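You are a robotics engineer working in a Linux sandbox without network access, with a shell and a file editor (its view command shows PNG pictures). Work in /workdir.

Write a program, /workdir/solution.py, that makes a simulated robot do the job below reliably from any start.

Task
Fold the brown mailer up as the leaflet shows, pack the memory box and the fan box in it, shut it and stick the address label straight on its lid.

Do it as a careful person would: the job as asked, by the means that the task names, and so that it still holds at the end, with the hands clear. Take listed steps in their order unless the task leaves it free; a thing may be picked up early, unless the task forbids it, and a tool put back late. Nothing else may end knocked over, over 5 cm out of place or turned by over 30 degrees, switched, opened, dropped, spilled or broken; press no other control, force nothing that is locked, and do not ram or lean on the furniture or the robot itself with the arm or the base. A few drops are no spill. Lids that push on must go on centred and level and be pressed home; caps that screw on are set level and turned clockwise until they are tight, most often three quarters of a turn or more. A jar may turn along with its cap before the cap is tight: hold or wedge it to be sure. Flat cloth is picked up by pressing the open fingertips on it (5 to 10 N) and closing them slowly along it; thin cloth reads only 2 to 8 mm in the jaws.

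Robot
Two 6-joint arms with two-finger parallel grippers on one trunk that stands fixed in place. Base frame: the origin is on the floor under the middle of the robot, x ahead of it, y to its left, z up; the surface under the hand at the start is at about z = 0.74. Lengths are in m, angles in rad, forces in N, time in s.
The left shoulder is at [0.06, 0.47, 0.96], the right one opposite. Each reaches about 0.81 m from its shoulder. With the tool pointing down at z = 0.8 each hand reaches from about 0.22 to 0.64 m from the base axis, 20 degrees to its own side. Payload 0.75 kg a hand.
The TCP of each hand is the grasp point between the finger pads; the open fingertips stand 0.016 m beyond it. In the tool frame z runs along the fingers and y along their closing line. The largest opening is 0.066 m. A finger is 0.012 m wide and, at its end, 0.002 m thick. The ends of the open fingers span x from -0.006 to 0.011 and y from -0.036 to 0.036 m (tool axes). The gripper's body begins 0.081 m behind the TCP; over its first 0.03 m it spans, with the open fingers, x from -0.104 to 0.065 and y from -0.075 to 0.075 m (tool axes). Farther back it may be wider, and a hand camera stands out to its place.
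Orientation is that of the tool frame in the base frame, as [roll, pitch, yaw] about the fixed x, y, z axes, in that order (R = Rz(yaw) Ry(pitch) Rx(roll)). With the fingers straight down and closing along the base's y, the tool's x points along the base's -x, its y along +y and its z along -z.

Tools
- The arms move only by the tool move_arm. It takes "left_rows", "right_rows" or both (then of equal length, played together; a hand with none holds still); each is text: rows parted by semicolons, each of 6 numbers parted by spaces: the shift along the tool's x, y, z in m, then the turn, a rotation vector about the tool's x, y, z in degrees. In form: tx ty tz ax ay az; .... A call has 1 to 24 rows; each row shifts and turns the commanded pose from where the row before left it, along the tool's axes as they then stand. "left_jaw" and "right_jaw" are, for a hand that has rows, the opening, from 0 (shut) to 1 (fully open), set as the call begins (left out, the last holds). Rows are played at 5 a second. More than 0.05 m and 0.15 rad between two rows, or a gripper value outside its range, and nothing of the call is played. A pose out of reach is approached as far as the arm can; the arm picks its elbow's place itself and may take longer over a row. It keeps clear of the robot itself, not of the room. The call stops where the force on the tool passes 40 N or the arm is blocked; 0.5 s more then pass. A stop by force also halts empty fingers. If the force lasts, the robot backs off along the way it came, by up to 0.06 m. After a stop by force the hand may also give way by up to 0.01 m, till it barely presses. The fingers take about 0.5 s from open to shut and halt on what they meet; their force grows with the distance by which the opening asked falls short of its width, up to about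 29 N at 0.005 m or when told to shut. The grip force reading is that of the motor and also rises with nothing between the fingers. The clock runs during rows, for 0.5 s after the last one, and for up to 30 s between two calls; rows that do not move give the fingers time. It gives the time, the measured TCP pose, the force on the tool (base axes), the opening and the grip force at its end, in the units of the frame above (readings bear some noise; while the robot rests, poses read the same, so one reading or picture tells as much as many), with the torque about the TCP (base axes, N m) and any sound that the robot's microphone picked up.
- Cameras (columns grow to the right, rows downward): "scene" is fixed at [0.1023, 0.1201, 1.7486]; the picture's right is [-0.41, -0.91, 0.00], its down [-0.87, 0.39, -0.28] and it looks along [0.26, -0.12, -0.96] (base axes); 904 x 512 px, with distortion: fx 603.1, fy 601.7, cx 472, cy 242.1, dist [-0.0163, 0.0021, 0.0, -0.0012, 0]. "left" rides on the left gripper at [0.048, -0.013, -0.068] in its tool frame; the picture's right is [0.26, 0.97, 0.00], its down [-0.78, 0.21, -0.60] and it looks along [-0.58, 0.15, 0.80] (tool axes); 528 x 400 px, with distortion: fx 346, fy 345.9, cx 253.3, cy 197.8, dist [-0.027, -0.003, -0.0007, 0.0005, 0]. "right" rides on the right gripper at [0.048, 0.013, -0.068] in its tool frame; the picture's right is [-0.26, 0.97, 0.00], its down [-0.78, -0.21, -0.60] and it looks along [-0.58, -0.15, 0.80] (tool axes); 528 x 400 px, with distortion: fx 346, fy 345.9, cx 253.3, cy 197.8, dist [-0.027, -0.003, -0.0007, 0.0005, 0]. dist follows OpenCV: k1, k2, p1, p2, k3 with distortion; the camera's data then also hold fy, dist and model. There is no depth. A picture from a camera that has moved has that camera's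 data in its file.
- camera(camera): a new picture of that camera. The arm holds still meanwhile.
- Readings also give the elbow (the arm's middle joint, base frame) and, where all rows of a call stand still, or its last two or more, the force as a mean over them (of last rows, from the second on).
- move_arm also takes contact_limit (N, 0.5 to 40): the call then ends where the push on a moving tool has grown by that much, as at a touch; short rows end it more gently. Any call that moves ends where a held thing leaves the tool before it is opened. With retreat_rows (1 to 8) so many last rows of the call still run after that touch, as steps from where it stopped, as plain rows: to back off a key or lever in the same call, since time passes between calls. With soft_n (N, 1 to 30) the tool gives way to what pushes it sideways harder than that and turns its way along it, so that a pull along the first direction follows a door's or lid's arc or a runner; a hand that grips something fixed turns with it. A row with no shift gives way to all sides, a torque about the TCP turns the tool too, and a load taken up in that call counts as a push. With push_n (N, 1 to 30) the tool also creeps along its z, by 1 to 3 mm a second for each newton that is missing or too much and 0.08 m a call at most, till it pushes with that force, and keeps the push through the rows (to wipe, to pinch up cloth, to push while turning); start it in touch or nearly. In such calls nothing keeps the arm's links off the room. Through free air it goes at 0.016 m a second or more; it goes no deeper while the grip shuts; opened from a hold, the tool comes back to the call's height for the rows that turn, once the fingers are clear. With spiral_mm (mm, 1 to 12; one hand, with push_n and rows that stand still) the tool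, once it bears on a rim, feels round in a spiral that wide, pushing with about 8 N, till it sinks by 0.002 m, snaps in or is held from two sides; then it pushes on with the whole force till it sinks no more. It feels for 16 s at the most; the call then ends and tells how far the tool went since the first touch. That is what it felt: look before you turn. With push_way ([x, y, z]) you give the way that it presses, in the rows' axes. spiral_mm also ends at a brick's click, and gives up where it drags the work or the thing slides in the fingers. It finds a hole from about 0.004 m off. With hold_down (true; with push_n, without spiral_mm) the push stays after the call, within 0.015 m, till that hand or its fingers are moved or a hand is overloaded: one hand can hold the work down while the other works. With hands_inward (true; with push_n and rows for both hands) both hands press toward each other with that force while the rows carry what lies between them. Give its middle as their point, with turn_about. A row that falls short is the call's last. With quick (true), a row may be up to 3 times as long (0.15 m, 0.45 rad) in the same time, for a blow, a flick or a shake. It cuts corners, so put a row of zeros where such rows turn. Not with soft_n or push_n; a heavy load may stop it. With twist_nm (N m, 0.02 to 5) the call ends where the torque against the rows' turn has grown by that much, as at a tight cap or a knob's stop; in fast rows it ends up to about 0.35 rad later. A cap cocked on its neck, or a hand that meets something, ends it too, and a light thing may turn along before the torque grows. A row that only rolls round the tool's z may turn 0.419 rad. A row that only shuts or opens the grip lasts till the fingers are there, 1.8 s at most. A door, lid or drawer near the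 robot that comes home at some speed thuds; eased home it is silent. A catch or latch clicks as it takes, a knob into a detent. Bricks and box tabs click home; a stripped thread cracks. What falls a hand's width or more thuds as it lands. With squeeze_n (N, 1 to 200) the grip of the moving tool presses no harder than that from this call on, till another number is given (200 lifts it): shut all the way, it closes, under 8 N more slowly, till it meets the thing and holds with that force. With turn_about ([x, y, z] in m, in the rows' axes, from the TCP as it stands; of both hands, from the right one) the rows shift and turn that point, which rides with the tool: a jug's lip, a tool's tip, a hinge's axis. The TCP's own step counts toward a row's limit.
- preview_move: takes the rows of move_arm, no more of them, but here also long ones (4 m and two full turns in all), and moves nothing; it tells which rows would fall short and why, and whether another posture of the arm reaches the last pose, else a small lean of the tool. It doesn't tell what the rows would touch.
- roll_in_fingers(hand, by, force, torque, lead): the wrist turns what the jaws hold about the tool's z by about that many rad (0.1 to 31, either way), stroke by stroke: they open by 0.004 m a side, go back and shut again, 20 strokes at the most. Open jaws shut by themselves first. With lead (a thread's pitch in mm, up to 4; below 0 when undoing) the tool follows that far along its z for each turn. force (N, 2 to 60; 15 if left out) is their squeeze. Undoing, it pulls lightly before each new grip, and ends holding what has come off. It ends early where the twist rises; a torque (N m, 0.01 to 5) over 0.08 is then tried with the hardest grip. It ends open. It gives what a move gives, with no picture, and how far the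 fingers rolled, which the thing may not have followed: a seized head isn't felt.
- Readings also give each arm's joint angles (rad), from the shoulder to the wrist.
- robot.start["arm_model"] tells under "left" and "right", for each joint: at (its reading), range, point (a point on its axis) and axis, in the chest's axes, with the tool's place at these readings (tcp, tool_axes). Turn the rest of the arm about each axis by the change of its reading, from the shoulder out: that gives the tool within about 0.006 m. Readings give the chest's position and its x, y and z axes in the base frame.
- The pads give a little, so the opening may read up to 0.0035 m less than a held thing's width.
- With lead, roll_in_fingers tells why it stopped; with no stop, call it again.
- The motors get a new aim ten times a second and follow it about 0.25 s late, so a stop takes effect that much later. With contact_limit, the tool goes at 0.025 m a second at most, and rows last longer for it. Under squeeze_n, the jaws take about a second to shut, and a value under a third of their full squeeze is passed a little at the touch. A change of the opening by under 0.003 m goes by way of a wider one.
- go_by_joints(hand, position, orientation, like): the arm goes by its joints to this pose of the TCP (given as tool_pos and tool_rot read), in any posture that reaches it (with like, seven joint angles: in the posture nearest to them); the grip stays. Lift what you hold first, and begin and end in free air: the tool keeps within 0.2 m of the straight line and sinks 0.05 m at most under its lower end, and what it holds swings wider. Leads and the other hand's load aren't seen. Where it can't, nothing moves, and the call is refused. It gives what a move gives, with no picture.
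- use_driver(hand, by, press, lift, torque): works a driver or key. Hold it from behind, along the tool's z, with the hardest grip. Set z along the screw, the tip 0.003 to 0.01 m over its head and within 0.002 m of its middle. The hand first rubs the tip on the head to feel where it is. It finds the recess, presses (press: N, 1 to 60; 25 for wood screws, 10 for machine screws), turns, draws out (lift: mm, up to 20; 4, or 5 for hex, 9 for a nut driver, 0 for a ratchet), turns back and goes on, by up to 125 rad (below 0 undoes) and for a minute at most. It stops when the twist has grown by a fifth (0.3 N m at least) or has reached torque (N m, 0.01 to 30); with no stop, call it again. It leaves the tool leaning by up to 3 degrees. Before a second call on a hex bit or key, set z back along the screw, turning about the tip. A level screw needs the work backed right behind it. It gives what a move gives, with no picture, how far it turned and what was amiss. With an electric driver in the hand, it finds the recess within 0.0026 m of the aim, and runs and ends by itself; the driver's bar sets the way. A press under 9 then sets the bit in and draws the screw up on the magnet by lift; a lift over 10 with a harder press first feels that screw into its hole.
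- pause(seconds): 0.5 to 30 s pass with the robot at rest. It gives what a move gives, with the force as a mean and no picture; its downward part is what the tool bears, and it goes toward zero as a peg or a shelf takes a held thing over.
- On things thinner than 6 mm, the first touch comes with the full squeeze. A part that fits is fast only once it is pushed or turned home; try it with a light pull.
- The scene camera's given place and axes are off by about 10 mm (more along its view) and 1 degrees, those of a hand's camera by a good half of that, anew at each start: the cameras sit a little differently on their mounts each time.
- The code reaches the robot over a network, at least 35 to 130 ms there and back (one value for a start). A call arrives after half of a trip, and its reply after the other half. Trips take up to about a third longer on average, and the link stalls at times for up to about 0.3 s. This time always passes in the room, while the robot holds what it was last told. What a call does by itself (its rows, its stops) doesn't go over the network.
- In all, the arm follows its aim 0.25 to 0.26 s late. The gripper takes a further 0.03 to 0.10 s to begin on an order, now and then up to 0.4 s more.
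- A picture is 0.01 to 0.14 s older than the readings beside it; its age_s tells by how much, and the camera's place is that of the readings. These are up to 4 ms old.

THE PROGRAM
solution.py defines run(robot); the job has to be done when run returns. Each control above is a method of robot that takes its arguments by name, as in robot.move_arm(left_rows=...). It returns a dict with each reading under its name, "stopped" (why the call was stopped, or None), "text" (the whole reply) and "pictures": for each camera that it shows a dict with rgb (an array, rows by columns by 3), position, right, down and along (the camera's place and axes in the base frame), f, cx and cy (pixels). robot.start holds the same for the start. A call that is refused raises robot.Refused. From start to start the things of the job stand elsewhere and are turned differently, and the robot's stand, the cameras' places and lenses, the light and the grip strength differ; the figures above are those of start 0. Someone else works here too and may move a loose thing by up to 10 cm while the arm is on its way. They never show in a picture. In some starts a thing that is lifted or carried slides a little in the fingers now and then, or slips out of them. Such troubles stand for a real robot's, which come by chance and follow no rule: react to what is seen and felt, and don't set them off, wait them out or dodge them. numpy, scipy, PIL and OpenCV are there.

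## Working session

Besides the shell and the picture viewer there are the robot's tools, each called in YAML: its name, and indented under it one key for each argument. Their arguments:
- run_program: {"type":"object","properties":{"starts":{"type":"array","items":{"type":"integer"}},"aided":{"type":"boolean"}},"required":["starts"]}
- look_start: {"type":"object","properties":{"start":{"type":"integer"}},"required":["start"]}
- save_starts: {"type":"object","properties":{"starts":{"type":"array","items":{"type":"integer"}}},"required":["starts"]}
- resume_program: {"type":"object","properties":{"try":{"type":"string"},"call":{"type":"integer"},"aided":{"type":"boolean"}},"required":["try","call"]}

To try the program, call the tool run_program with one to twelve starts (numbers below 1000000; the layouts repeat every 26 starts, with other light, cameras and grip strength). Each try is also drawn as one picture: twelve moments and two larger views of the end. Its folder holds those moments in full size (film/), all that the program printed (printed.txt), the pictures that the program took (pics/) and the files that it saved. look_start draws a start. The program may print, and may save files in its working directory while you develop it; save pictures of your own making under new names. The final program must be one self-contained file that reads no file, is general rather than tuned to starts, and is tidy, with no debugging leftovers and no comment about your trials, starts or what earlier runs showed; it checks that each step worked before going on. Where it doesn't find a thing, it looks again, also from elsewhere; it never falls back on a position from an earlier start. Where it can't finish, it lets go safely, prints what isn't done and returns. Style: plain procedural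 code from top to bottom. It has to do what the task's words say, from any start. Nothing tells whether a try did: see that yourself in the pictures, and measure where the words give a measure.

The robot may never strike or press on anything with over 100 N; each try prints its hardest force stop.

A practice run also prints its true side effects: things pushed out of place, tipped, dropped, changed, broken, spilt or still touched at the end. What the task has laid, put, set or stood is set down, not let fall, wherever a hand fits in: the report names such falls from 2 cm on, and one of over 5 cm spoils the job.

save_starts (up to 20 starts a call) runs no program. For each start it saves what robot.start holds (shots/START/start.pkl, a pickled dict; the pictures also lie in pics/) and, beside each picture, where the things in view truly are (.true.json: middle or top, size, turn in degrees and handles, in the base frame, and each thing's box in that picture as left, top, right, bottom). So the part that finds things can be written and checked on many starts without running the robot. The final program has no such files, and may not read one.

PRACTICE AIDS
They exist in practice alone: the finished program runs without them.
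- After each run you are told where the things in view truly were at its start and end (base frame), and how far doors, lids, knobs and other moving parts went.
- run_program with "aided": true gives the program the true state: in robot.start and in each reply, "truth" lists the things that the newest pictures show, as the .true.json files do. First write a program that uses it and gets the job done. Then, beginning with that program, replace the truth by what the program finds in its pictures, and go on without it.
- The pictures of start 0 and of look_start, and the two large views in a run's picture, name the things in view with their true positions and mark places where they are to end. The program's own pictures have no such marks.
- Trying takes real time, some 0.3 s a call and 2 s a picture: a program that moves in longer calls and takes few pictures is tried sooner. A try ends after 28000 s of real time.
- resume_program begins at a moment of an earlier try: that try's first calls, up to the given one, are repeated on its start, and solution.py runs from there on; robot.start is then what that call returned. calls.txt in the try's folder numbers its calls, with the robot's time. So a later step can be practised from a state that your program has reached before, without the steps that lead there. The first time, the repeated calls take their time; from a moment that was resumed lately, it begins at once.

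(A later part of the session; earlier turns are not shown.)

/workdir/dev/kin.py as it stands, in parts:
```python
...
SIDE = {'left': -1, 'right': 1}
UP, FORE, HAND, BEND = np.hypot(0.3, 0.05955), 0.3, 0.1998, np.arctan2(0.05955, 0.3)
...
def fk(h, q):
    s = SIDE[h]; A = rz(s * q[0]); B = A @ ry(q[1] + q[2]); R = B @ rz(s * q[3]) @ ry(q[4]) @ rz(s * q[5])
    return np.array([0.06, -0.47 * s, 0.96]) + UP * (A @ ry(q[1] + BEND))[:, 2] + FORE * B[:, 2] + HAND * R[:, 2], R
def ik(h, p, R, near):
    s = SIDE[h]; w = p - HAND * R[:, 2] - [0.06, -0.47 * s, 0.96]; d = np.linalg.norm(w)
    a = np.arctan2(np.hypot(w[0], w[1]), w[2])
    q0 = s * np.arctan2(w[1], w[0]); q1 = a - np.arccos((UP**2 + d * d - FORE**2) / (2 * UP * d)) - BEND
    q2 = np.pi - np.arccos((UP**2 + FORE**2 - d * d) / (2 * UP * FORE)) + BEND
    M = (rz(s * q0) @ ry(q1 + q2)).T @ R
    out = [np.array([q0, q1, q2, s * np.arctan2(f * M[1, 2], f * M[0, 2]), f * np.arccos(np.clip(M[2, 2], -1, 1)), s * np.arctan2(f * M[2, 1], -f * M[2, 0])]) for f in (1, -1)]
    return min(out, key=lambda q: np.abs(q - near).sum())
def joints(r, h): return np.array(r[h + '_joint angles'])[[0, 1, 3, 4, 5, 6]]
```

run_program:
  starts: [0,1,25]
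  aided: true

```text
start 0: the program ran to its end; ended at 111 s after 82 calls; force stops 0; side effects: none; picture: runs/006_start0/film.png
truly, at the start (base frame, m): brown mailer middle [0.372, 0.244, 0.741], turned -90.0 degrees; memory box middle [0.349, -0.075, 0.748], turned 179.0 degrees; brown mailer inside top [0.376, 0.244, 0.743], turned -90.0 degrees; fan box middle [0.486, -0.017, 0.751], turned 91.0 degrees; address label middle [0.357, -0.228, 0.815], turned -115.0 degrees; brown mailer back wall middle [0.463, 0.244, 0.741], turned to -0.0 degrees (shut 90.0, open 0.0); brown mailer right back ear middle [0.462, 0.129, 0.741], turned to 0.0 degrees (shut 90.0, open 0.0); brown mailer lid middle [0.552, 0.244, 0.741], turned to -0.0 degrees (shut 90.0, open 0.0); brown mailer left back ear middle [0.461, 0.359, 0.741], turned to 0.0 degrees (shut 90.0, open 0.0); brown mailer right outer wall middle [0.373, 0.116, 0.741], turned to -0.0 degrees (shut 90.0, open 0.0); brown mailer right inner wall middle [0.373, 0.042, 0.741], turned to 0.0 degrees (shut 90.0, open 0.0); brown mailer left outer wall middle [0.372, 0.371, 0.741], turned to -0.0 degrees (shut 90.0, open 0.0); brown mailer front wall middle [0.282, 0.243, 0.741], turned to 0.0 degrees (shut 90.0, open 0.0); label feeder middle [0.381, -0.24, 0.777], turned -115.0 degrees; brown mailer right lid wing middle [0.552, 0.137, 0.741], turned to 0.0 degrees (shut 90.0, open 0.0); brown mailer left lid wing middle [0.551, 0.351, 0.741], turned to 0.0 degrees (shut 90.0, open 0.0)
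truly, at the end (base frame, m): brown mailer middle [0.372, 0.244, 0.741], turned -90.0 degrees; memory box middle [0.349, -0.075, 0.748], turned 179.0 degrees; brown mailer inside top [0.376, 0.244, 0.743], turned -90.0 degrees; fan box middle [0.486, -0.017, 0.751], turned 91.0 degrees; address label middle [0.357, -0.228, 0.815], turned -115.0 degrees; brown mailer right front ear middle [0.284, 0.128, 0.741], turned to -0.0 degrees (shut 90.0, open 0.0); brown mailer right outer wall middle [0.373, 0.116, 0.741], turned to -0.0 degrees (shut 90.0, open 0.0); brown mailer right wall top middle [0.373, 0.079, 0.741], turned to 0.0 degrees (shut 90.0, open 0.0); brown mailer right inner wall middle [0.373, 0.042, 0.741], turned to 0.0 degrees (shut 90.0, open 0.0); brown mailer front wall middle [0.282, 0.243, 0.741], turned to 0.0 degrees (shut 90.0, open 0.0); brown mailer right back ear middle [0.462, 0.129, 0.741], turned to 0.0 degrees (shut 90.0, open 0.0); brown mailer back wall middle [0.463, 0.244, 0.741], turned to -0.0 degrees (shut 90.0, open 0.0); brown mailer left front ear middle [0.283, 0.358, 0.741], turned to -0.0 degrees (shut 90.0, open 0.0); brown mailer left outer wall middle [0.372, 0.371, 0.741], turned to -0.0 degrees (shut 90.0, open 0.0); brown mailer right lid wing middle [0.552, 0.137, 0.741], turned to 0.0 degrees (shut 90.0, open 0.0); brown mailer lid middle [0.552, 0.244, 0.741], turned to -0.0 degrees (shut 90.0, open 0.0)
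truly, parts that move: brown mailer back wall turns from 90 (shut) to 0 (open) degrees: -0 at the start, -0 to -0 on the way, -0 at the end; brown mailer right back ear turns from 90 (shut) to 0 (open) degrees: 0 at the start, 0 to 0 on the way, 0 at the end; brown mailer lid turns from 90 (shut) to 0 (open) degrees: -0 at the start, -0 to -0 on the way, -0 at the end; brown mailer left back ear turns from 90 (shut) to 0 (open) degrees: 0 at the start, 0 to 0 on the way, 0 at the end; brown mailer right outer wall turns from 90 (shut) to 0 (open) degrees: -0 at the start, -0 to -0 on the way, -0 at the end; brown mailer right inner wall turns from 90 (shut) to 0 (open) degrees: 0 at the start, 0 to 0 on the way, 0 at the end; brown mailer left outer wall turns from 90 (shut) to 0 (open) degrees: -0 at the start, -0 to -0 on the way, -0 at the end; brown mailer front wall turns from 90 (shut) to 0 (open) degrees: 0 at the start, 0 to 0 on the way, 0 at the end
1.] [0.372, 0.244, 0.741] -90.0 0 
left 57.3 l e[-0.8  1.3  1.4] F[ 5. -3.  0.] r e[-0.3  0.2 -0.5] F[0. 1. 0.] [0.372, 0.244, 0.741] -90.0 0 
left 60.9 l e[-1.1  0.7 -2.3] F[-3.  4.  1.] r e[-0.3  0.2 -0.5] F[1. 0. 1.] [0.372, 0.244, 0.741] -90.0 0 
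left 64.7 l e[-0.  -0.4  0.2] F[ 0. -0. -4.] r e[-0.3  0.2 -0.5] F[ 1.  0. -1.] [0.372, 0.244, 0.741] -90.0 0 
left 67.7 l e[-0.   0.8 -1.6] F[-6.  6.  1.] r e[-0.3  0.2 -0.5] F[ 0. -0.  0.] [0.372, 0.244, 0.741] -90.0 0 
left 71.8 l e[ 0.1  0.8 -0.3] F[ 4. -5. -2.] r e[-0.4  0.2 -0.5] F[ 0.  0. -0.] [0.372, 0.244, 0.741] -90.0 0 
left 74.0 l e[-1.9  0.6  1.7] F[ 4. -4.  0.] r e[-0.4  0.2 -0.4] F[ 1.  0. -0.] [0.372, 0.244, 0.741] -90.0 0 
left 79.0 l e[-1.7  1.2 -0.8] F[-6.  2.  0.] r e[-0.4  0.2 -0.4] F[ 0. -1.  0.] [0.372, 0.244, 0.741] -90.0 0 
left 80.8 l e[-4.4  1.  -1.5] F[-3.  4. -1.] r e[-0.4  0.2 -0.4] F[ 0. -0.  1.] [0.372, 0.244, 0.741] -90.0 0 
right 87.0 l e[-2.4  2.9 -3.7] F[-7. -1. -3.] r e[-2.1 -1.3 -8.9] F[ -7. -16.   1.] [0.372, 0.244, 0.741] -90.0 0 
right 90.0 l e[-2.5  3.  -3.7] F[-8. -1. -5.] r e[ 2.  -0.9 -9.8] F[11. 15. -2.] [0.372, 0.244, 0.741] -90.0 0 
right 91.0 l e[-2.4  3.  -3.6] F[-7. -1. -4.] r e[-8.6  1.1 -9.2] F[ 8. 15. -3.] [0.372, 0.244, 0.741] -90.0 0 
right 92.7 l e[-2.3  3.1 -3.4] F[-6. -1. -4.] r e[-3.   1.  -5.8] F[ -4. -18.  -1.] [0.372, 0.244, 0.741] -90.0 0 
right 94.5 l e[-2.1  3.1 -3.2] F[-5. -0. -3.] r e[ 4.6 -2.6 -7.2] F[1. 2. 3.] [0.372, 0.244, 0.741] -90.0 0 
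right 96.7 l e[-1.8  3.2 -2.8] F[-5. -1. -2.] r e[ 2.2 -1.5 -4.1] F[ 6. 10. -2.] [0.372, 0.244, 0.741] -90.0 0 
right 98.3 l e[-1.7  3.2 -2.7] F[-5. -1. -2.] r e[ 0.8 -0.2 -2.5] F[1. 1. 3.] [0.372, 0.244, 0.741] -90.0 0 
right 99.7 l e[-1.6  3.3 -2.7] F[-4. -0. -2.] r e[ 0.5 -0.9 -5.8] F[-0. -0. -5.] [0.372, 0.244, 0.741] -90.0 0 
right 101.5 l e[-1.5  3.3 -2.6] F[-4. -1. -2.] r e[-0.2 -2.9 -4.6] F[ -7. -10.   4.] [0.372, 0.244, 0.741] -90.0 0 
right 102.9 l e[-1.5  3.3 -2.5] F[-4. -1. -2.] r e[-3.7  1.7 -4.9] F[ 5.  9. -4.] [0.372, 0.244, 0.741] -90.0 0 
right 105.2 l e[-1.4  3.4 -2.4] F[-3. -1. -2.] r e[-0.4 -2.1 -7. ] F[ -6. -18.   1.] [0.372, 0.244, 0.741] -90.0 0 
right 107.0 l e[-1.3  3.4 -2.4] F[-3. -0. -1.] r e[ 0.8 -1.6 -9.4] F[ 7. 12. -5.] [0.372, 0.244, 0.741] -90.0 0 
right 108.7 l e[-1.2  3.3 -2.3] F[-3. -0. -2.] r e[ 0.9 -1.8 -4.7] F[ 6. 11. -1.] [0.372, 0.244, 0.741] -90.0 0 
right 111.3 l e[-1.1  3.4 -2.2] F[-3. -0. -1.] r e[-1.1 -1.7 -5. ] F[ -5. -12.  -0.] [0.372, 0.244, 0.741] -90.0 0

start 1: the program ran to its end; ended at 112 s after 82 calls; force stops 0; side effects: none; picture: runs/006_start1/film.png
truly, at the start (base frame, m): brown mailer middle [0.364, 0.248, 0.741], turned -72.0 degrees; memory box middle [0.339, -0.088, 0.748], turned -11.0 degrees; brown mailer inside top [0.368, 0.249, 0.743], turned -72.0 degrees; fan box middle [0.404, -0.174, 0.751], turned 10.0 degrees; address label middle [0.389, -0.307, 0.815], turned -99.0 degrees; brown mailer back wall middle [0.45, 0.276, 0.741], turned to -0.0 degrees (shut 90.0, open 0.0); brown mailer right outer wall middle [0.404, 0.127, 0.741], turned to -0.0 degrees (shut 90.0, open 0.0); brown mailer front wall middle [0.278, 0.219, 0.741], turned to 0.0 degrees (shut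 90.0, open 0.0); brown mailer right back ear middle [0.485, 0.167, 0.741], turned to 0.0 degrees (shut 90.0, open 0.0); label feeder middle [0.414, -0.311, 0.777], turned -99.0 degrees; brown mailer right front ear middle [0.316, 0.11, 0.741], turned to -0.0 degrees (shut 90.0, open 0.0); brown mailer right wall top middle [0.416, 0.091, 0.741], turned to 0.0 degrees (shut 90.0, open 0.0); brown mailer left outer wall middle [0.324, 0.368, 0.741], turned to -0.0 degrees (shut 90.0, open 0.0); brown mailer left back ear middle [0.412, 0.385, 0.741], turned to 0.0 degrees (shut 90.0, open 0.0); mailer leaflet middle [0.603, -0.158, 0.873], turned -88.0 degrees; brown mailer lid middle [0.534, 0.304, 0.741], turned to -0.0 degrees (shut 90.0, open 0.0)
truly, at the end (base frame, m): brown mailer middle [0.364, 0.248, 0.741], turned -72.0 degrees; memory box middle [0.339, -0.088, 0.748], turned -11.0 degrees; brown mailer inside top [0.368, 0.249, 0.743], turned -72.0 degrees; fan box middle [0.404, -0.174, 0.751], turned 10.0 degrees; address label middle [0.389, -0.307, 0.815], turned -99.0 degrees; brown mailer right front ear middle [0.316, 0.11, 0.741], turned to -0.0 degrees (shut 90.0, open 0.0); brown mailer right outer wall middle [0.404, 0.127, 0.741], turned to -0.0 degrees (shut 90.0, open 0.0); brown mailer front wall middle [0.278, 0.219, 0.741], turned to 0.0 degrees (shut 90.0, open 0.0); brown mailer right wall top middle [0.416, 0.091, 0.741], turned to 0.0 degrees (shut 90.0, open 0.0); brown mailer right inner wall middle [0.428, 0.056, 0.741], turned to 0.0 degrees (shut 90.0, open 0.0); brown mailer right back ear middle [0.485, 0.167, 0.741], turned to 0.0 degrees (shut 90.0, open 0.0); brown mailer back wall middle [0.45, 0.276, 0.741], turned to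 -0.0 degrees (shut 90.0, open 0.0); brown mailer left front ear middle [0.243, 0.328, 0.741], turned to -0.0 degrees (shut 90.0, open 0.0); brown mailer left outer wall middle [0.324, 0.368, 0.741], turned to -0.0 degrees (shut 90.0, open 0.0); brown mailer right lid wing middle [0.568, 0.203, 0.741], turned to 0.0 degrees (shut 90.0, open 0.0); brown mailer left back ear middle [0.412, 0.385, 0.741], turned to 0.0 degrees (shut 90.0, open 0.0)
truly, parts that move: brown mailer back wall turns from 90 (shut) to 0 (open) degrees: -0 at the start, -0 to -0 on the way, -0 at the end; brown mailer right outer wall turns from 90 (shut) to 0 (open) degrees: -0 at the start, -0 to -0 on the way, -0 at the end; brown mailer front wall turns from 90 (shut) to 0 (open) degrees: 0 at the start, 0 to 0 on the way, 0 at the end; brown mailer right back ear turns from 90 (shut) to 0 (open) degrees: 0 at the start, 0 to 0 on the way, 0 at the end; brown mailer right front ear turns from 90 (shut) to 0 (open) degrees: -0 at the start, -0 to -0 on the way, -0 at the end; brown mailer right wall top turns from 90 (shut) to 0 (open) degrees: 0 at the start, 0 to 0 on the way, 0 at the end; brown mailer left outer wall turns from 90 (shut) to 0 (open) degrees: -0 at the start, -0 to -0 on the way, -0 at the end; brown mailer left back ear turns from 90 (shut) to 0 (open) degrees: 0 at the start, 0 to 0 on the way, 0 at the end
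1 l e[-1.1 -0.4 -1. ] F[ 0.  0. -4.] r e[0.4 0.  0.5] F[ 0. -0.  0.] [0.364, 0.248, 0.741] -72.0 0 
left 59.5 l e[12.7 11.6 14.2] F[ 1. -1.  2.] r e[0.4 0.  0.5] F[0. 0. 0.] [0.364, 0.248, 0.741] -72.0 0 
left 61.5 l e[-4.5 36.5  3.6] F[-1. -0. -4.] r e[0.4 0.  0.5] F[-0. -0. -0.] [0.364, 0.248, 0.741] -72.0 0 
left 63.9 l e[ 7.7 23.9 13.6] F[ 5. -7. -1.] r e[0.4 0.  0.5] F[ 0. -0.  0.] [0.364, 0.248, 0.741] -72.0 0 
left 68.7 l e[-15.1  18.8  -4.6] F[1. 0. 3.] r e[0.4 0.  0.5] F[-0. -1. -0.] [0.364, 0.248, 0.741] -72.0 0 
left 71.8 l e[-1.4 22.1  9.3] F[ 3. -4. -0.] r e[0.4 0.  0.5] F[-0.  0. -1.] [0.364, 0.248, 0.741] -72.0 0 
left 76.2 l e[-17.3  16.8  -6. ] F[-6.  1. -1.] r e[0.4 0.  0.4] F[-1.  0.  0.] [0.364, 0.248, 0.741] -72.0 0 
left 77.8 l e[-20.2   9.6  -5. ] F[ 6. -3. -1.] r e[0.4 0.  0.4] F[-0.  0. -0.] [0.364, 0.248, 0.741] -72.0 0 
right 84.2 l e[-39.3  45.8 -28.2] F[-6. -2. -4.] r e[-4.1 -0.7 -8.7] F[-5. -6.  2.] [0.364, 0.248, 0.741] -72.0 0 
right 86.2 l e[-39.1  45.9 -28. ] F[-5. -1. -3.] r e[-0.8 -1.3 -5.9] F[ -6. -13.   1.] [0.364, 0.248, 0.741] -72.0 0 
right 91.3 l e[-38.7  46.1 -27.6] F[-5. -2. -1.] r e[ 1.8 -2.  -6.8] F[ 5. 11. -3.] [0.364, 0.248, 0.741] -72.0 0 
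right 94.8 l e[-38.5  46.3 -27.4] F[-4. -2. -1.] r e[ 1.   0.1 -5.8] F[ -2. -11.   1.] [0.364, 0.248, 0.741] -72.0 0 
right 97.0 l e[-38.4  46.3 -27.4] F[-2. -1. -1.] r e[ 2.4 -1.1 -5.8] F[ -3. -10.   3.] [0.364, 0.248, 0.741] -72.0 0 
right 98.8 l e[-38.3  46.4 -27.3] F[-3.  0. -1.] r e[ 1.6 -2.1 -7.4] F[ -6. -14.   1.] [0.364, 0.248, 0.741] -72.0 0 
right 99.6 l e[-38.3  46.4 -27.3] F[-3. -1. -1.] r e[  0.8  -1.  -10. ] F[ 6. 12. -3.] [0.364, 0.248, 0.741] -72.0 0 
right 101.3 l e[-38.2  46.5 -27.3] F[-3. -1. -0.] r e[-1.2 -0.8 -9.7] F[-0. -0. -4.] [0.364, 0.248, 0.741] -72.0 0 
right 102.5 l e[-38.2  46.5 -27.3] F[-4. -0. -0.] r e[-1.8  0.5 -6.8] F[ -2. -14.   2.] [0.364, 0.248, 0.741] -72.0 0 
right 104.1 l e[-38.1  46.6 -27.5] F[-1. -1. -0.] r e[ 1.3  1.1 -8.4] F[ 2. 10. -4.] [0.364, 0.248, 0.741] -72.0 0 
right 105.9 l e[-38.1  46.6 -27.5] F[-2. -1. -1.] r e[ 2.3 -1.8 -7.2] F[ 3. 10. -5.] [0.364, 0.248, 0.741] -72.0 0 
right 107.7 l e[-38.   46.6 -27.5] F[-2. -1.  0.] r e[-0.5 -1.2 -6.2] F[ -3. -12.   2.] [0.364, 0.248, 0.741] -72.0 0 
right 110.5 l e[-38.   46.7 -27.5] F[-3. -1. -2.] r e[ 0.8 -0.9 -6.7] F[ 2.  5. -2.] [0.364, 0.248, 0.741] -72.0 0 
right 111.7 l e[-37.9  46.7 -27.5] F[-2.  0. -1.] r e[ 1.5 -1.3 -4.4] F[ -4. -13.   0.] [0.364, 0.248, 0.741] -72.0 0

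start 25: the program ran to its end; ended at 125 s after 83 calls; force stops 0; side effects: none; picture: runs/006_start25/film.png
truly, at the start (base frame, m): brown mailer middle [0.404, 0.244, 0.741], turned -95.0 degrees; memory box middle [0.479, -0.156, 0.748], turned 93.0 degrees; brown mailer inside top [0.408, 0.244, 0.743], turned -95.0 degrees; fan box middle [0.366, -0.147, 0.751], turned 158.0 degrees; address label middle [0.395, -0.305, 0.815], turned -93.0 degrees; brown mailer front wall middle [0.314, 0.251, 0.741], turned to 0.0 degrees (shut 90.0, open 0.0); brown mailer back wall middle [0.494, 0.237, 0.741], turned to -0.0 degrees (shut 90.0, open 0.0); label feeder middle [0.42, -0.306, 0.777], turned -93.0 degrees; brown mailer right outer wall middle [0.393, 0.117, 0.741], turned to -0.0 degrees (shut 90.0, open 0.0); brown mailer left outer wall middle [0.414, 0.371, 0.741], turned to -0.0 degrees (shut 90.0, open 0.0); brown mailer right front ear middle [0.306, 0.137, 0.741], turned to -0.0 degrees (shut 90.0, open 0.0); brown mailer left front ear middle [0.325, 0.366, 0.741], turned to -0.0 degrees (shut 90.0, open 0.0); brown mailer right back ear middle [0.483, 0.122, 0.741], turned to 0.0 degrees (shut 90.0, open 0.0); brown mailer left back ear middle [0.502, 0.351, 0.741], turned to 0.0 degrees (shut 90.0, open 0.0); brown mailer right wall top middle [0.39, 0.08, 0.741], turned to 0.0 degrees (shut 90.0, open 0.0); brown mailer left wall top middle [0.417, 0.408, 0.741], turned to 0.0 degrees (shut 90.0, open 0.0)
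truly, at the end (base frame, m): brown mailer middle [0.404, 0.244, 0.741], turned -95.0 degrees; memory box middle [0.479, -0.156, 0.748], turned 93.0 degrees; brown mailer inside top [0.408, 0.244, 0.743], turned -95.0 degrees; fan box middle [0.366, -0.147, 0.751], turned 158.0 degrees; address label middle [0.395, -0.305, 0.815], turned -93.0 degrees; brown mailer right front ear middle [0.306, 0.137, 0.741], turned to -0.0 degrees (shut 90.0, open 0.0); brown mailer right outer wall middle [0.393, 0.117, 0.741], turned to -0.0 degrees (shut 90.0, open 0.0); brown mailer front wall middle [0.314, 0.251, 0.741], turned to 0.0 degrees (shut 90.0, open 0.0); brown mailer right wall top middle [0.39, 0.08, 0.741], turned to 0.0 degrees (shut 90.0, open 0.0); brown mailer right inner wall middle [0.387, 0.043, 0.741], turned to 0.0 degrees (shut 90.0, open 0.0); brown mailer right back ear middle [0.483, 0.122, 0.741], turned to 0.0 degrees (shut 90.0, open 0.0); brown mailer back wall middle [0.494, 0.237, 0.741], turned to -0.0 degrees (shut 90.0, open 0.0); brown mailer left front ear middle [0.325, 0.366, 0.741], turned to -0.0 degrees (shut 90.0, open 0.0); brown mailer left outer wall middle [0.414, 0.371, 0.741], turned to -0.0 degrees (shut 90.0, open 0.0); brown mailer right lid wing middle [0.574, 0.122, 0.741], turned to 0.0 degrees (shut 90.0, open 0.0); brown mailer left back ear middle [0.502, 0.351, 0.741], turned to 0.0 degrees (shut 90.0, open 0.0)
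truly, parts that move: brown mailer front wall turns from 90 (shut) to 0 (open) degrees: 0 at the start, 0 to 0 on the way, 0 at the end; brown mailer back wall turns from 90 (shut) to 0 (open) degrees: -0 at the start, -0 to -0 on the way, -0 at the end; brown mailer right outer wall turns from 90 (shut) to 0 (open) degrees: -0 at the start, -0 to -0 on the way, -0 at the end; brown mailer left outer wall turns from 90 (shut) to 0 (open) degrees: -0 at the start, -0 to -0 on the way, -0 at the end; brown mailer right front ear turns from 90 (shut) to 0 (open) degrees: -0 at the start, -0 to -0 on the way, -0 at the end; brown mailer left front ear turns from 90 (shut) to 0 (open) degrees: -0 at the start, -0 to -0 on the way, -0 at the end; brown mailer right back ear turns from 90 (shut) to 0 (open) degrees: 0 at the start, 0 to 0 on the way, 0 at the end; brown mailer left back ear turns from 90 (shut) to 0 (open) degrees: 0 at the start, 0 to 0 on the way, 0 at the end
. -0. -1.] [0.404, 0.244, 0.741] -95.0 0 
left 67.9 l e[-1.7 -2.3 -1.8] F[-6. -1.  1.] r e[ 0.1  0.3 -0.3] F[-0. -0. -0.] [0.404, 0.244, 0.741] -95.0 0 
left 74.8 l e[-0.7 -2.   0.8] F[ 0.  1. -4.] r e[ 0.1  0.3 -0.3] F[-0. -1.  1.] [0.404, 0.244, 0.741] -95.0 0 
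left 77.5 l e[ 2.6 -1.2  2.5] F[ 3. -4. -4.] r e[ 0.1  0.3 -0.3] F[ 1.  1. -0.] [0.404, 0.244, 0.741] -95.0 0 
left 82.1 l e[ 0.   0.7 -0.9] F[-5.  6.  1.] r e[ 0.1  0.3 -0.3] F[ 0. -0.  0.] [0.404, 0.244, 0.741] -95.0 0 
left 85.5 l e[ 1.2 -0.3 -0.8] F[-3.  7.  1.] r e[ 0.1  0.3 -0.3] F[0. 0. 0.] [0.404, 0.244, 0.741] -95.0 0 
left 89.4 l e[-2.  -1.6 -1. ] F[ 8. -1. -2.] r e[ 0.1  0.3 -0.3] F[ 0. -0.  0.] [0.404, 0.244, 0.741] -95.0 0 
left 93.0 l e[ 0.8 -1.   2.3] F[ 7.  0. -3.] r e[ 0.1  0.3 -0.3] F[-0. -1. -1.] [0.404, 0.244, 0.741] -95.0 0 
left 95.6 l e[ 0.   0.3 -1.3] F[-6. -2.  1.] r e[ 0.1  0.3 -0.3] F[ 0. -1.  0.] [0.404, 0.244, 0.741] -95.0 0 
right 101.4 l e[-0.2  1.2 -2.3] F[ 1.  1. -2.] r e[-0.5 -0.5 -6.6] F[ -5. -11.   0.] [0.404, 0.244, 0.741] -95.0 0 
right 102.7 l e[-0.1  1.2 -2. ] F[ 1.  1. -2.] r e[ 4.2 -1.5 -9.9] F[ 7. 11. -2.] [0.404, 0.244, 0.741] -95.0 0 
right 104.3 l e[ 0.   1.1 -1.5] F[ 2.  1. -2.] r e[ 1.9 -1.2 -9.9] F[ -5. -13.   0.] [0.404, 0.244, 0.741] -95.0 0 
right 105.6 l e[ 0.1  1.  -1.2] F[ 2.  1. -1.] r e[ 2.4 -0.6 -9.9] F[ 6. 12. -1.] [0.404, 0.244, 0.741] -95.0 0 
right 108.6 l e[ 0.1  0.9 -0.7] F[ 2. -0. -1.] r e[ 1.  -2.2 -7. ] F[0. 0. 3.] [0.404, 0.244, 0.741] -95.0 0 
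right 111.1 l e[ 0.2  0.8 -0.3] F[ 2.  0. -1.] r e[ 1.2 -1.7 -9.6] F[ -4. -14.   1.] [0.404, 0.244, 0.741] -95.0 0 
right 113.9 l e[0.2 0.7 0.1] F[ 3. -0. -1.] r e[ 0.  -0.9 -9.9] F[ 5. 14. -3.] [0.404, 0.244, 0.741] -95.0 0 
right 115.7 l e[0.2 0.6 0.3] F[ 2.  1. -0.] r e[ 3.8 -3.9 -9.3] F[ 8. 10. -3.] [0.404, 0.244, 0.741] -95.0 0 
right 117.4 l e[0.2 0.6 0.5] F[ 2.  1. -1.] r e[ 2.6 -2.  -8.4] F[ 6.  8. -4.] [0.404, 0.244, 0.741] -95.0 0 
right 118.8 l e[0.3 0.6 0.7] F[ 2.  0. -1.] r e[-0.5 -1.7 -6.2] F[-8. -8.  1.] [0.404, 0.244, 0.741] -95.0 0 
right 120.0 l e[0.3 0.5 0.9] F[ 2.  0. -1.] r e[-3.7 -0.6 -7.3] F[ 4.  9. -2.] [0.404, 0.244, 0.741] -95.0 0 
right 122.2 l e[0.3 0.5 1.1] F[ 2.  0. -1.] r e[ 0.8 -3.2 -9.1] F[ -8. -12.   0.] [0.404, 0.244, 0.741] -95.0 0 
right 124.2 l e[0.2 0.5 1.4] F[ 2.  1. -1.] r e[ 0.7 -2.  -7.9] F[ -7. -12.   1.] [0.404, 0.244, 0.741] -95.0 0 
right 125.4 l e[0.2 0.5 1.5] F[ 2.  0. -1.] r e[-4.9 -0.  -9.1] F[ -6. -14.   1.] [0.404, 0.244, 0.741] -95.0 0
```

```bash
cd /workdir; ls runs
```

```text
003_start1
004_start0
005_start0
006_start0
006_start1
006_start25
```

```bash
cd /workdir; cat > /tmp/t.py <<'E'
exec(open('dev/kin.py').read()); import pickle
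np.set_printoptions(precision=1, suppress=True, linewidth=160)
L=pickle.load(open('runs/006_start1/log.pkl','rb'))
k0=set(L[0]['r'])
prev=0
for i,l in enumerate(L[:26]):
    r=l['r']; h='left'; q=joints(r,h); e=np.linalg.norm(l['cmd'][h][0]-r[h+'_tool_pos'])
    if set(r)-k0: print(i,{k:r[k] for k in set(r)-k0})
    if e>0.015 and not prev: print(i,joints(L[i-1]['r'],h)*57.3,q*57.3,(q-ik(h,*l['cmd'][h],q))*1000); prev=1
for s in (0,25):
  for h in ('left','right'):
    A=[];B=[];Ld=[]
    for l in pickle.load(open(f'runs/006_start{s}/log.pkl','rb')):
        if l['cam']!=h: continue
        q=joints(l['r'],h); B.append((q-ik(h,*l['cmd'][h],q))*1000); Ld.append(l['lead'][h]*1000/np.array([4.5, 12.5, 6.5, 3, 3, 8.5])); A.append(q)
    A,B,Ld=map(np.array,(A,B,Ld))
    for j in range(6):
        X=np.c_[Ld[:,j],np.ones(len(A))]
        if j==1: X=np.c_[X,np.sin(A[:,1]+.2)]
        c=np.linalg.lstsq(X,B[:,j],rcond=None)[0]; print(f'{s} {h[0]}{j}',c,'sd %.1f'%np.std(B[:,j]-X@c),end=' | ')
    print()
E
python3 /tmp/t.py
```

```text
19 {'left hand out of reach, approached as far as the arm can': "row 9 (row 9: the arm would meet the robot's body; short by 0.006 m and 0.052 rad)"}
19 [ 59.5  16.3  99.6 -41.3  79.6 -73.7] [ 73.7  31.7 109.2 -69.3  72.6 -79.8] [-54.5 -49.6 -38.7  78.   21.7  24.9]
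0 l0 [-4.1  2. ] sd 4.0 | 0 l1 [-10.4  -5.1  16.7] sd 4.5 | 0 l2 [-7.5  4.6] sd 5.6 | 0 l3 [ 1.7 -3.4] sd 13.8 | 0 l4 [-3.2 -1.8] sd 6.6 | 0 l5 [-5.8  4.3] sd 17.3 | 
0 r0 [-0.8  0.9] sd 3.6 | 0 r1 [-15.4 -32.9  48.9] sd 5.7 | 0 r2 [-7.8 -1. ] sd 11.7 | 0 r3 [-4.1 -7.5] sd 6.3 | 0 r4 [-2.3  2.5] sd 8.1 | 0 r5 [-7.9  1.9] sd 4.8 | 
25 l0 [-5.2  1.6] sd 3.2 | 25 l1 [-10.7  -3.   12.9] sd 3.5 | 25 l2 [-7.1 -2.7] sd 4.0 | 25 l3 [-2.9  1.7] sd 5.3 | 25 l4 [-3.4  4.6] sd 4.0 | 25 l5 [-7.8 -1.3] sd 5.1 | 
25 r0 [-3.1 -0.9] sd 4.0 | 25 r1 [-16.  -33.8  56.2] sd 4.0 | 25 r2 [-6.7 -5.1] sd 8.7 | 25 r3 [ -9.4 -11.9] sd 6.5 | 25 r4 [-3.9  7.2] sd 7.7 | 25 r5 [-8.7  4.9] sd 7.7 | 
```

```bash
cd /workdir; cat > dev/flatfit.py <<'E'
import numpy as np, cv2, pickle, sys
from scipy.spatial.transform import Rotation as Rot
from scipy.optimize import least_squares
from scipy.ndimage import map_coordinates
np.set_printoptions(precision=2, suppress=True, linewidth=160)
def proj(pic,c,R,P):
    q=(P-c)@R; z=np.maximum(q[:,2],1); x=np.clip(q[:,0]/z,-1.3,1.3); y=np.clip(q[:,1]/z,-1.3,1.3); k1,k2,p1,p2,_=pic['dist']; r=x*x+y*y; d=1+k1*r+k2*r*r
    return np.c_[pic['f']*(x*d+2*p1*x*y+p2*(r+2*x*x))+pic['cx'], pic['fy']*(y*d+p1*(r+2*y*y)+2*p2*x*y)+pic['cy']]
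chains=[[(0,-113.9),(5.5,-115.4),(9.3,-119.3),(10.8,-124.5),(90,-124.5)],[(90,-122.5),(118,-120.6),(142.5,-106.4),(142.5,-62.5),(139.5,-59.5)],[(143,-58),(161.3,-58)],[(161.3,-54),(234,-50.8),(234,-39)],[(234,-20),(234,20)],[(234,39),(234,50.8),(161.3,54)],[(161.3,58),(143,58)],[(139.5,59.5),(142.5,62.5),(142.5,106.4),(118,120.6),(90,122.5)],
 [(92,128.6),(102,133),(112.1,140.4),(122.1,150.4),(133.5,164),(141.5,175),(141.5,207.3),(82,228.4),(82,234)],[(77.2,234),(77.2,277),(75.7,284),(71.5,290.5),(65,294.8),(58,296.3),(0,296.3)]]+[[(84.4,a),(84.4,b),(89,b),(89,a),(84.4,a)] for a,b in ((-41.3,-17.5),(17.5,41.3))]
P0=[];N0=[]
for sg in (1,-1):
  for ch in chains:
    ch=np.array(ch,float)
    for a,b in zip(ch,ch[1:]):
        l=np.linalg.norm(b-a); d=(b-a)/l
        for t in np.arange(1.5,l-1,3): p=a+d*t; P0.append((p[0]*sg,p[1],3)); N0.append((d[1]*sg,-d[0],0))
ne=len(P0)
for sg in (1,-1):
    for u,v0,v1 in [(93.3,-12,12),(90,62,118),(90,-118,-62),(82,132,226)]:
        for v in np.arange(v0,v1,4): P0.append((u*sg,v,3));N0.append((1,0,0))
for v in (-56.5,56.5,124.7,234):
    for u in np.arange(-74,75,4): P0.append((u,v,3));N0.append((0,1,0))
P0=np.array(P0,float);N0=np.array(N0,float)
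def fit(pic,c0,R0):
    im=pic['rgb'].astype(np.float32); g=cv2.GaussianBlur((im[...,0]-im[...,2])/(im.sum(2)+30),(0,0),.7)
    lum=cv2.GaussianBlur(np.log(im.sum(2)+10),(0,0),1.0)
    dark=(im.sum(2)<0.5*np.percentile(im.sum(2),80)).astype(np.uint8); dark=cv2.dilate(cv2.erode(dark,np.ones((7,7))),np.ones((15,15)))
    gb=np.where(dark,np.nan,cv2.GaussianBlur(g,(0,0),1.5)); best=(-1,)
    sh=np.stack(np.meshgrid(np.arange(-70,71,4),np.arange(-70,71,4)),-1).reshape(-1,1,2)
    for a in np.radians(np.arange(-8,8.1,2)):
        R=R0@Rot.from_rotvec([0,0,a]).as_matrix()
        v=[map_coordinates(gb,(proj(pic,c0,R,(P0+k*N0)[:ne:2])+sh)[...,::-1].transpose(2,0,1),order=0,cval=np.nan) for k in (-4,4)]
        sc=np.nansum(np.clip(v[0]-v[1],-.08,.08),1); k=sc.argmax()
        if sc[k]>best[0]: best=(sc[k],R@Rot.from_rotvec([sh[k,0,1]/400,-sh[k,0,0]/400,0]).as_matrix())
    x=np.r_[0,0,0,Rot.from_matrix(best[1]@R0.T).as_rotvec()]
    for rng in [16,10,6,4,3,2]:
        c=c0+x[:3]; R=Rot.from_rotvec(x[3:]).as_matrix()@R0
        P=P0.copy();N=N0; P[:ne,2]=np.where(((c-P)*N).sum(1)>0,0,3)[:ne]
        a=proj(pic,c,R,P); b=proj(pic,c,R,P+np.c_[-N[:,1],N[:,0],N[:,2]])-a; n=np.c_[b[:,1],-b[:,0]]; n/=np.linalg.norm(n,axis=1)[:,None]+1e-9
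        n*=np.sign(((proj(pic,c,R,P+N)-a)*n).sum(1))[:,None]
        s=np.arange(-rng-3,rng+3.01,0.25); q=a[:,None]+s[None,:,None]*n[:,None]; q=[q[...,1],q[...,0]]
        v=map_coordinates(g,q,order=1,cval=np.nan); dk=map_coordinates(dark,q,order=0,cval=1); w=map_coordinates(lum,q,order=1,cval=np.nan)
        d=np.nan_to_num(np.r_[(v[:,8:-16]-v[:,16:-8])[:ne],(w[:,:-24]+w[:,24:]-2*w[:,12:-12])[ne:]])*(1-dk[:,12:-12]); k=d.argmax(1); ok=d.max(1)>0.03
        tgt=a+s[12:-12][k][:,None]*n; wt=np.where(P[:,2]>0,1,.4)[ok]
        f=lambda x: np.r_[wt*((proj(pic,c0+x[:3],Rot.from_rotvec(x[3:]).as_matrix()@R0,P[ok])-tgt[ok])*n[ok]).sum(1), x[:3]/30*rng/3, x[3:]/0.2*rng/3]
        r=least_squares(f,x,loss='cauchy',f_scale=rng/4,x_scale=[1,1,1,.005,.005,.005]); x=r.x
    return c0+x[:3],Rot.from_rotvec(x[3:]).as_matrix()@R0,r.jac.T@r.jac,(abs(r.fun)<1).sum(),np.median(abs(r.fun))
if __name__=='__main__':
  for s in (0,1,25):
    L=pickle.load(open(f'runs/006_start{s}/log.pkl','rb')); m=L[0]['truth'][0]
    RB=Rot.from_euler('z',m['yaw'],degrees=True).as_matrix(); tB=np.r_[m['centre'][:2],.74]*1000; O=[]
    for l in L:
        pic=l['pic']; R0=Rot.from_matrix(np.column_stack([pic['right'],pic['down'],pic['along']])).as_matrix(); c0=pic['position']*1000
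        c,R,H,n,md=fit(pic,RB.T@(c0-tB),RB.T@R0); B=np.kron(np.eye(2),RB)
        O.append(dict(h=l['cam'],r=l['r'],lead=l['lead'][l['cam']],c0=c0,R0=R0,c=RB@c+tB,R=RB@R,H=B@H@B.T,n=n,md=md,tB=tB))
    print(s,[(int(o['n']),round(float(o['md']),1)) for o in O]); pickle.dump(O,open(f'/tmp/cal{s}.pkl','wb'))
E
time python3 dev/flatfit.py; cat > dev/calfit.py <<'E'
exec(open('dev/kin.py').read()); import pickle
from scipy.optimize import least_squares
np.set_printoptions(precision=1, suppress=True, linewidth=200)
def grav(h,q):
    def U(q):
        s=SIDE[h]; p,R=fk(h,q); w=p-HAND*R[:,2]; e=0.96+UP*np.cos(q[1]+BEND)
        return 9.81*(0.8*(0.96+.7*(e-.96))+0.73*(e+.55*(w[2]-e))+0.65*(w+0.085*R[:,2]-0.012*R[:,0])[2])
    return np.array([-(U(q+d)-U(q-d))/2e-4 for d in np.eye(6)*1e-4])
for s in (0,1,25):
  for h in ('left','right'):
    O=[o for o in pickle.load(open(f'/tmp/cal{s}.pkl','rb')) if o['h']==h and o['n']>150 and o['md']<.45]
    for o in O:
        p=np.array(o['r'][h+'_tool_pos']); R=Rot.from_euler('xyz',o['r'][h+'_tool_rot']).as_matrix()
        o['q']=ik(h,p,R,joints(o['r'],h)); o['mc']=R.T@(o['c0']-p*1000); o['mR']=R.T@o['R0']; o['g']=grav(h,o['q'])
        o['W']=np.linalg.cholesky(np.linalg.inv(np.linalg.inv(o['H'])*4+np.diag([.5]*3+[.003]*3)**2)).T
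    for name,use in [('mount+offs',[1,1,1,1,0,0,0,0]),('+flex',[1,1,1,1,1,0,0,0]),('+gravlash',[1,1,1,1,0,1,0,0]),('+movelash',[1,1,1,1,0,0,1,0]),('+base',[1,1,1,1,0,0,0,1]),('all',[1,1,1,1,1,1,1,0])]:
        sig=np.concatenate([np.array(a)*u for a,u in zip([[4]*3,[8]*3,[40]*6,[.5,.5,5],[0,5,5,20,20,20],[8]*6,[8]*6,[3,3,3,10,10]],use)])
        def res(y,rep=False):
            x=y*sig; out=[];E=[]
            for o in O:
                p,R=fk(h,o['q']+(x[6:12]+x[15:21]*o['g']+x[21:27]*np.tanh(o['g']/.02)+x[27:33]*np.sign(o['lead']))/1000); p=p*1000
                Q=Rot.from_rotvec([x[36]/1000,x[37]/1000,x[14]/1000]).as_matrix(); p=Q@(p-o['tB'])+o['tB']+[x[12],x[13],0]+x[33:36]; R=Q@R
                c=p+R@(o['mc']+x[:3]); C=R@Rot.from_rotvec(x[3:6]/1000).as_matrix()@o['mR']
                e=np.r_[c-o['c'],Rot.from_matrix(C@o['R'].T).as_rotvec()]; out.append(o['W']@e); E.append(np.r_[e[:3]+np.cross(e[3:],p+16*R[:,2]-c),R.T@e[3:]*1000])
            return np.array(E) if rep else np.r_[np.concatenate(out),y]
        if h=='right' and name not in ('mount+offs','all'): continue
        r=least_squares(res,np.zeros(38),loss='soft_l1',f_scale=2,max_nfev=8); x=r.x*sig
        print(s,h,len(O),name,'cost %.0f'%r.cost,'rms',np.sqrt((res(r.x,1)**2).mean(0)))
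        if name=='all': print('   mount',x[:6],'offs',x[6:12],'flex',x[15:21],'gl',x[21:27],'ml',x[27:33])
E
python3 dev/calfit.py
```

```text
0 [(281, 0.3), (530, 0.2), (540, 0.2), (530, 0.2), (459, 0.2), (523, 0.2), (679, 0.2), (417, 0.2), (489, 0.2), (510, 0.3), (428, 0.3), (406, 0.2), (706, 0.2), (514, 0.2), (545, 0.2), (655, 0.2), (600, 0.2), (524, 0.3), (653, 0.2), (342, 0.3), (461, 0.2), (352, 0.2), (392, 0.2), (518, 0.2), (477, 0.2), (610, 0.2), (508, 0.2), (328, 0.3), (396, 0.3), (538, 0.2), (351, 0.3), (676, 0.2), (686, 0.2), (536, 0.2), (369, 0.3), (499, 0.2), (399, 0.3), (406, 0.2), (511, 0.2), (729, 0.2)]
1 [(587, 0.3), (448, 0.2), (652, 0.2), (411, 0.3), (502, 0.3), (359, 0.2), (454, 0.3), (335, 0.2), (443, 0.3), (424, 0.2), (360, 0.2), (419, 0.2), (370, 0.3), (380, 0.2), (415, 0.2), (548, 0.2), (458, 0.2), (474, 0.2), (489, 0.2), (429, 0.3), (527, 0.3), (595, 0.2), (416, 0.2), (497, 0.3), (450, 0.2), (535, 0.2), (499, 0.2), (566, 0.2), (606, 0.2), (492, 0.2), (363, 0.2), (429, 0.2), (456, 0.2), (439, 0.2), (541, 0.2), (604, 0.2), (487, 0.2), (395, 0.2), (622, 0.2), (517, 0.2)]
25 [(256, 0.3), (518, 0.2), (348, 0.2), (520, 0.2), (602, 0.2), (540, 0.2), (471, 0.2), (486, 0.3), (348, 0.2), (491, 0.2), (379, 0.2), (457, 0.2), (230, 0.3), (286, 0.3), (196, 0.3), (262, 0.2), (336, 0.3), (620, 0.2), (407, 0.3), (490, 0.3), (504, 0.2), (455, 0.2), (506, 0.2), (447, 0.2), (423, 0.3), (713, 0.2), (429, 0.2), (587, 0.2), (517, 0.3), (554, 0.3), (654, 0.2), (453, 0.3), (600, 0.2), (445, 0.2), (559, 0.2), (587, 0.2), (678, 0.2), (536, 0.2), (451, 0.2), (428, 0.2)]
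0 left 26 mount+offs cost 40 rms [0.5 0.4 0.5 1.9 2.  1.2]
0 left 26 +flex cost 37 rms [0.5 0.4 0.4 1.9 2.1 1.3]
0 left 26 +gravlash cost 39 rms [0.5 0.4 0.5 1.8 2.  1.2]
0 left 26 +movelash cost 37 rms [0.5 0.4 0.5 1.9 2.  1.3]
0 left 26 +base cost 14 rms [0.2 0.3 0.3 1.2 1.3 1. ]
0 left 26 all cost 33 rms [0.4 0.4 0.4 1.8 2.3 1.6]
   mount [  2.   -8.    2.2  -5.3 -13.8  -0.9] offs [  0.5 -10.2   8.8  10.2 -37.2  47.3] flex [ 0.   0.8  0.4 -0.6 -6.9  0.5] gl [-0.  -0.4  0.4 -0.3  0.7 -0.1] ml [ 1.   0.1 -0.4 -0.8 -0.2 -0.6]
0 right 14 mount+offs cost 58 rms [0.8 1.3 0.6 5.5 8.3 3.3]
0 right 14 all cost 112 rms [ 1.   1.6  0.8  8.6 12.9  6.1]
   mount [ 1.1  1.1  0.4  0.  -3.   0.6] offs [ 19.5  -1.6   5.2 -50.3  -1.6  19.5] flex [-0.  -0.5  0.2  0.7 -1.   0.2] gl [-0.  -0.1  0.2  0.9 -0.8  0.7] ml [ 0.2 -0.5 -0.2  0.7 -0.9  0.4]
1 left 26 mount+offs cost 31 rms [0.6 0.4 0.4 3.1 2.4 1.8]
1 left 26 +flex cost 57 rms [0.9 0.7 0.4 5.1 5.1 2.8]
1 left 26 +gravlash cost 29 rms [0.5 0.4 0.4 2.8 2.4 1.8]
1 left 26 +movelash cost 38 rms [0.7 0.5 0.5 4.1 3.1 2. ]
1 left 26 +base cost 13 rms [0.2 0.3 0.3 1.7 1.1 1.3]
1 left 26 all cost 59 rms [1.  0.8 0.4 5.  5.  3.2]
   mount [ 5.2 -0.8 -4.4  5.7  4.6  1.7] offs [ -4.8   4.2 -13.8   4.5  31.1 -45.3] flex [ 0.  -0.4 -0.8 -3.5  2.6 -0. ] gl [ 0.   0.2 -0.6 -0.5  2.   0.1] ml [ 0.4 -0.6  0.3 -1.   0.1 -0.1]
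1 right 14 mount+offs cost 39 rms [0.6 0.5 0.6 4.2 2.2 3.1]
1 right 14 all cost 92 rms [1.4 1.3 1.  5.3 6.7 7.7]
   mount [-3.  -0.1 -0.3 -2.8  0.6  2.7] offs [  45.5   13.9  -21.2 -120.4  -22.9   71.2] flex [-0.   1.  -1.3 -0.9  1.6 -0.4] gl [-0.   0.6 -0.8 -1.9  5.4 -1.6] ml [-0.2 -1.1 -1.4 -2.6 -0.4 -0.5]
25 left 26 mount+offs cost 53 rms [0.5 0.6 0.7 3.8 3.8 2.6]
25 left 26 +flex cost 52 rms [0.6 0.5 0.5 3.6 4.3 3.2]
25 left 26 +gravlash cost 49 rms [0.6 0.6 0.7 3.3 3.7 2.3]
25 left 26 +movelash cost 49 rms [0.5 0.5 0.7 3.4 3.9 2.9]
25 left 26 +base cost 18 rms [0.3 0.4 0.4 1.4 1.3 1.5]
25 left 26 all cost 51 rms [0.6 0.6 0.5 3.5 4.5 2.8]
   mount [ 5.1 -4.  -9.4 -6.6  1.2 -2.9] offs [-22.1   3.8 -11.3  48.6  27.3  85.9] flex [ 0.  -0.6 -0.8  4.   2.3  0.8] gl [ 0.   0.2 -0.5  1.3  0.5  3. ] ml [ 0.2 -0.2  0.1 -0.2 -0.4 -0. ]
25 right 14 mount+offs cost 5 rms [0.2 0.2 0.2 0.8 0.8 0.6]
25 right 14 all cost 60 rms [1.6 1.1 1.1 3.7 3.8 1.6]
   mount [-1.  -0.2  0.6 -0.4  0.2  0.7] offs [-2.4  5.6 -8.1  3.7  7.7 17.6] flex [ 0.   0.5 -0.4 -0.1 -0.7  0.2] gl [ 0.   0.2 -0.3 -0.1 -0.4  0.7] ml [-1.1 -0.4 -0.3  0.2 -0.6  0.1]
real	0m37.193s
user	0m35.951s
sys	0m0.545s
```

```bash
cd /workdir; cat > /tmp/t.py <<'E'
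exec(open('dev/kin.py').read()); import pickle, cv2
np.set_printoptions(precision=1, suppress=True, linewidth=160)
W=[]
for h in ('left','right'):
  acc=0
  for s in range(26):
    d=pickle.load(open(f'shots/{s}/start.pkl','rb')); pic=d['pictures'][h]
    p=np.array(d[h+'_tool_pos']); R=Rot.from_euler('xyz',d[h+'_tool_rot']).as_matrix(); C=np.column_stack([pic['right'],pic['down'],pic['along']])
    if s in (0,1,2,3,25): print(s,h,R.T@(pic['position']-p)*1000,Rot.from_matrix(R.T@C).as_rotvec(degrees=True),pic['f'],pic['cx'],pic['cy'],pic['dist'][0])
    K=np.array([[pic['f'],0,pic['cx']],[0,pic['fy'],pic['cy']],[0,0,1]])
    im=cv2.undistort(pic['rgb'],K,pic['dist'],None,np.array([[346,0,264],[0,346,200],[0,0,1.]])).astype(float)
    acc=acc+im/26
  W.append(acc)
cv2.imwrite('/tmp/a.png',cv2.resize(255*(np.hstack(W)[...,::-1]/255)**.7,None,fx=1.5,fy=1.5))
E
python3 /tmp/t.py
```

```text
0 left [ 48.1 -13.  -67.3] [-31.2 -24.   72.4] 346.0 253.3 197.8 -0.027
1 left [ 48.3 -12.  -66.8] [-31.2 -23.8  72.5] 346.0 253.3 197.8 -0.027
2 left [ 47.8 -13.1 -67.2] [-31.2 -23.9  72.5] 346.0 253.3 197.8 -0.027
3 left [ 47.3 -12.  -67. ] [-31.2 -23.8  72.4] 346.0 253.3 197.8 -0.027
25 left [ 48.3 -12.5 -67.2] [-30.9 -23.9  72.5] 346.0 253.3 197.8 -0.027
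0 right [ 47.2  12.5 -68. ] [-25.7 -33.3 100.9] 346.0 253.3 197.8 -0.027
1 right [ 47.3  12.2 -68.2] [-25.7 -33.2 100.8] 346.0 253.3 197.8 -0.027
2 right [ 46.8  12.6 -68.1] [-25.7 -33.4 100.8] 346.0 253.3 197.8 -0.027
3 right [ 47.9  12.  -68. ] [-25.7 -33.2 100.8] 346.0 253.3 197.8 -0.027
25 right [ 47.1  12.1 -68.1] [-25.5 -33.4 100.8] 346.0 253.3 197.8 -0.027[ WARN:0@0.328] global loadsave.cpp:1063 imwrite_ Unsupported depth image for selected encoder is fallbacked to CV_8U.
```

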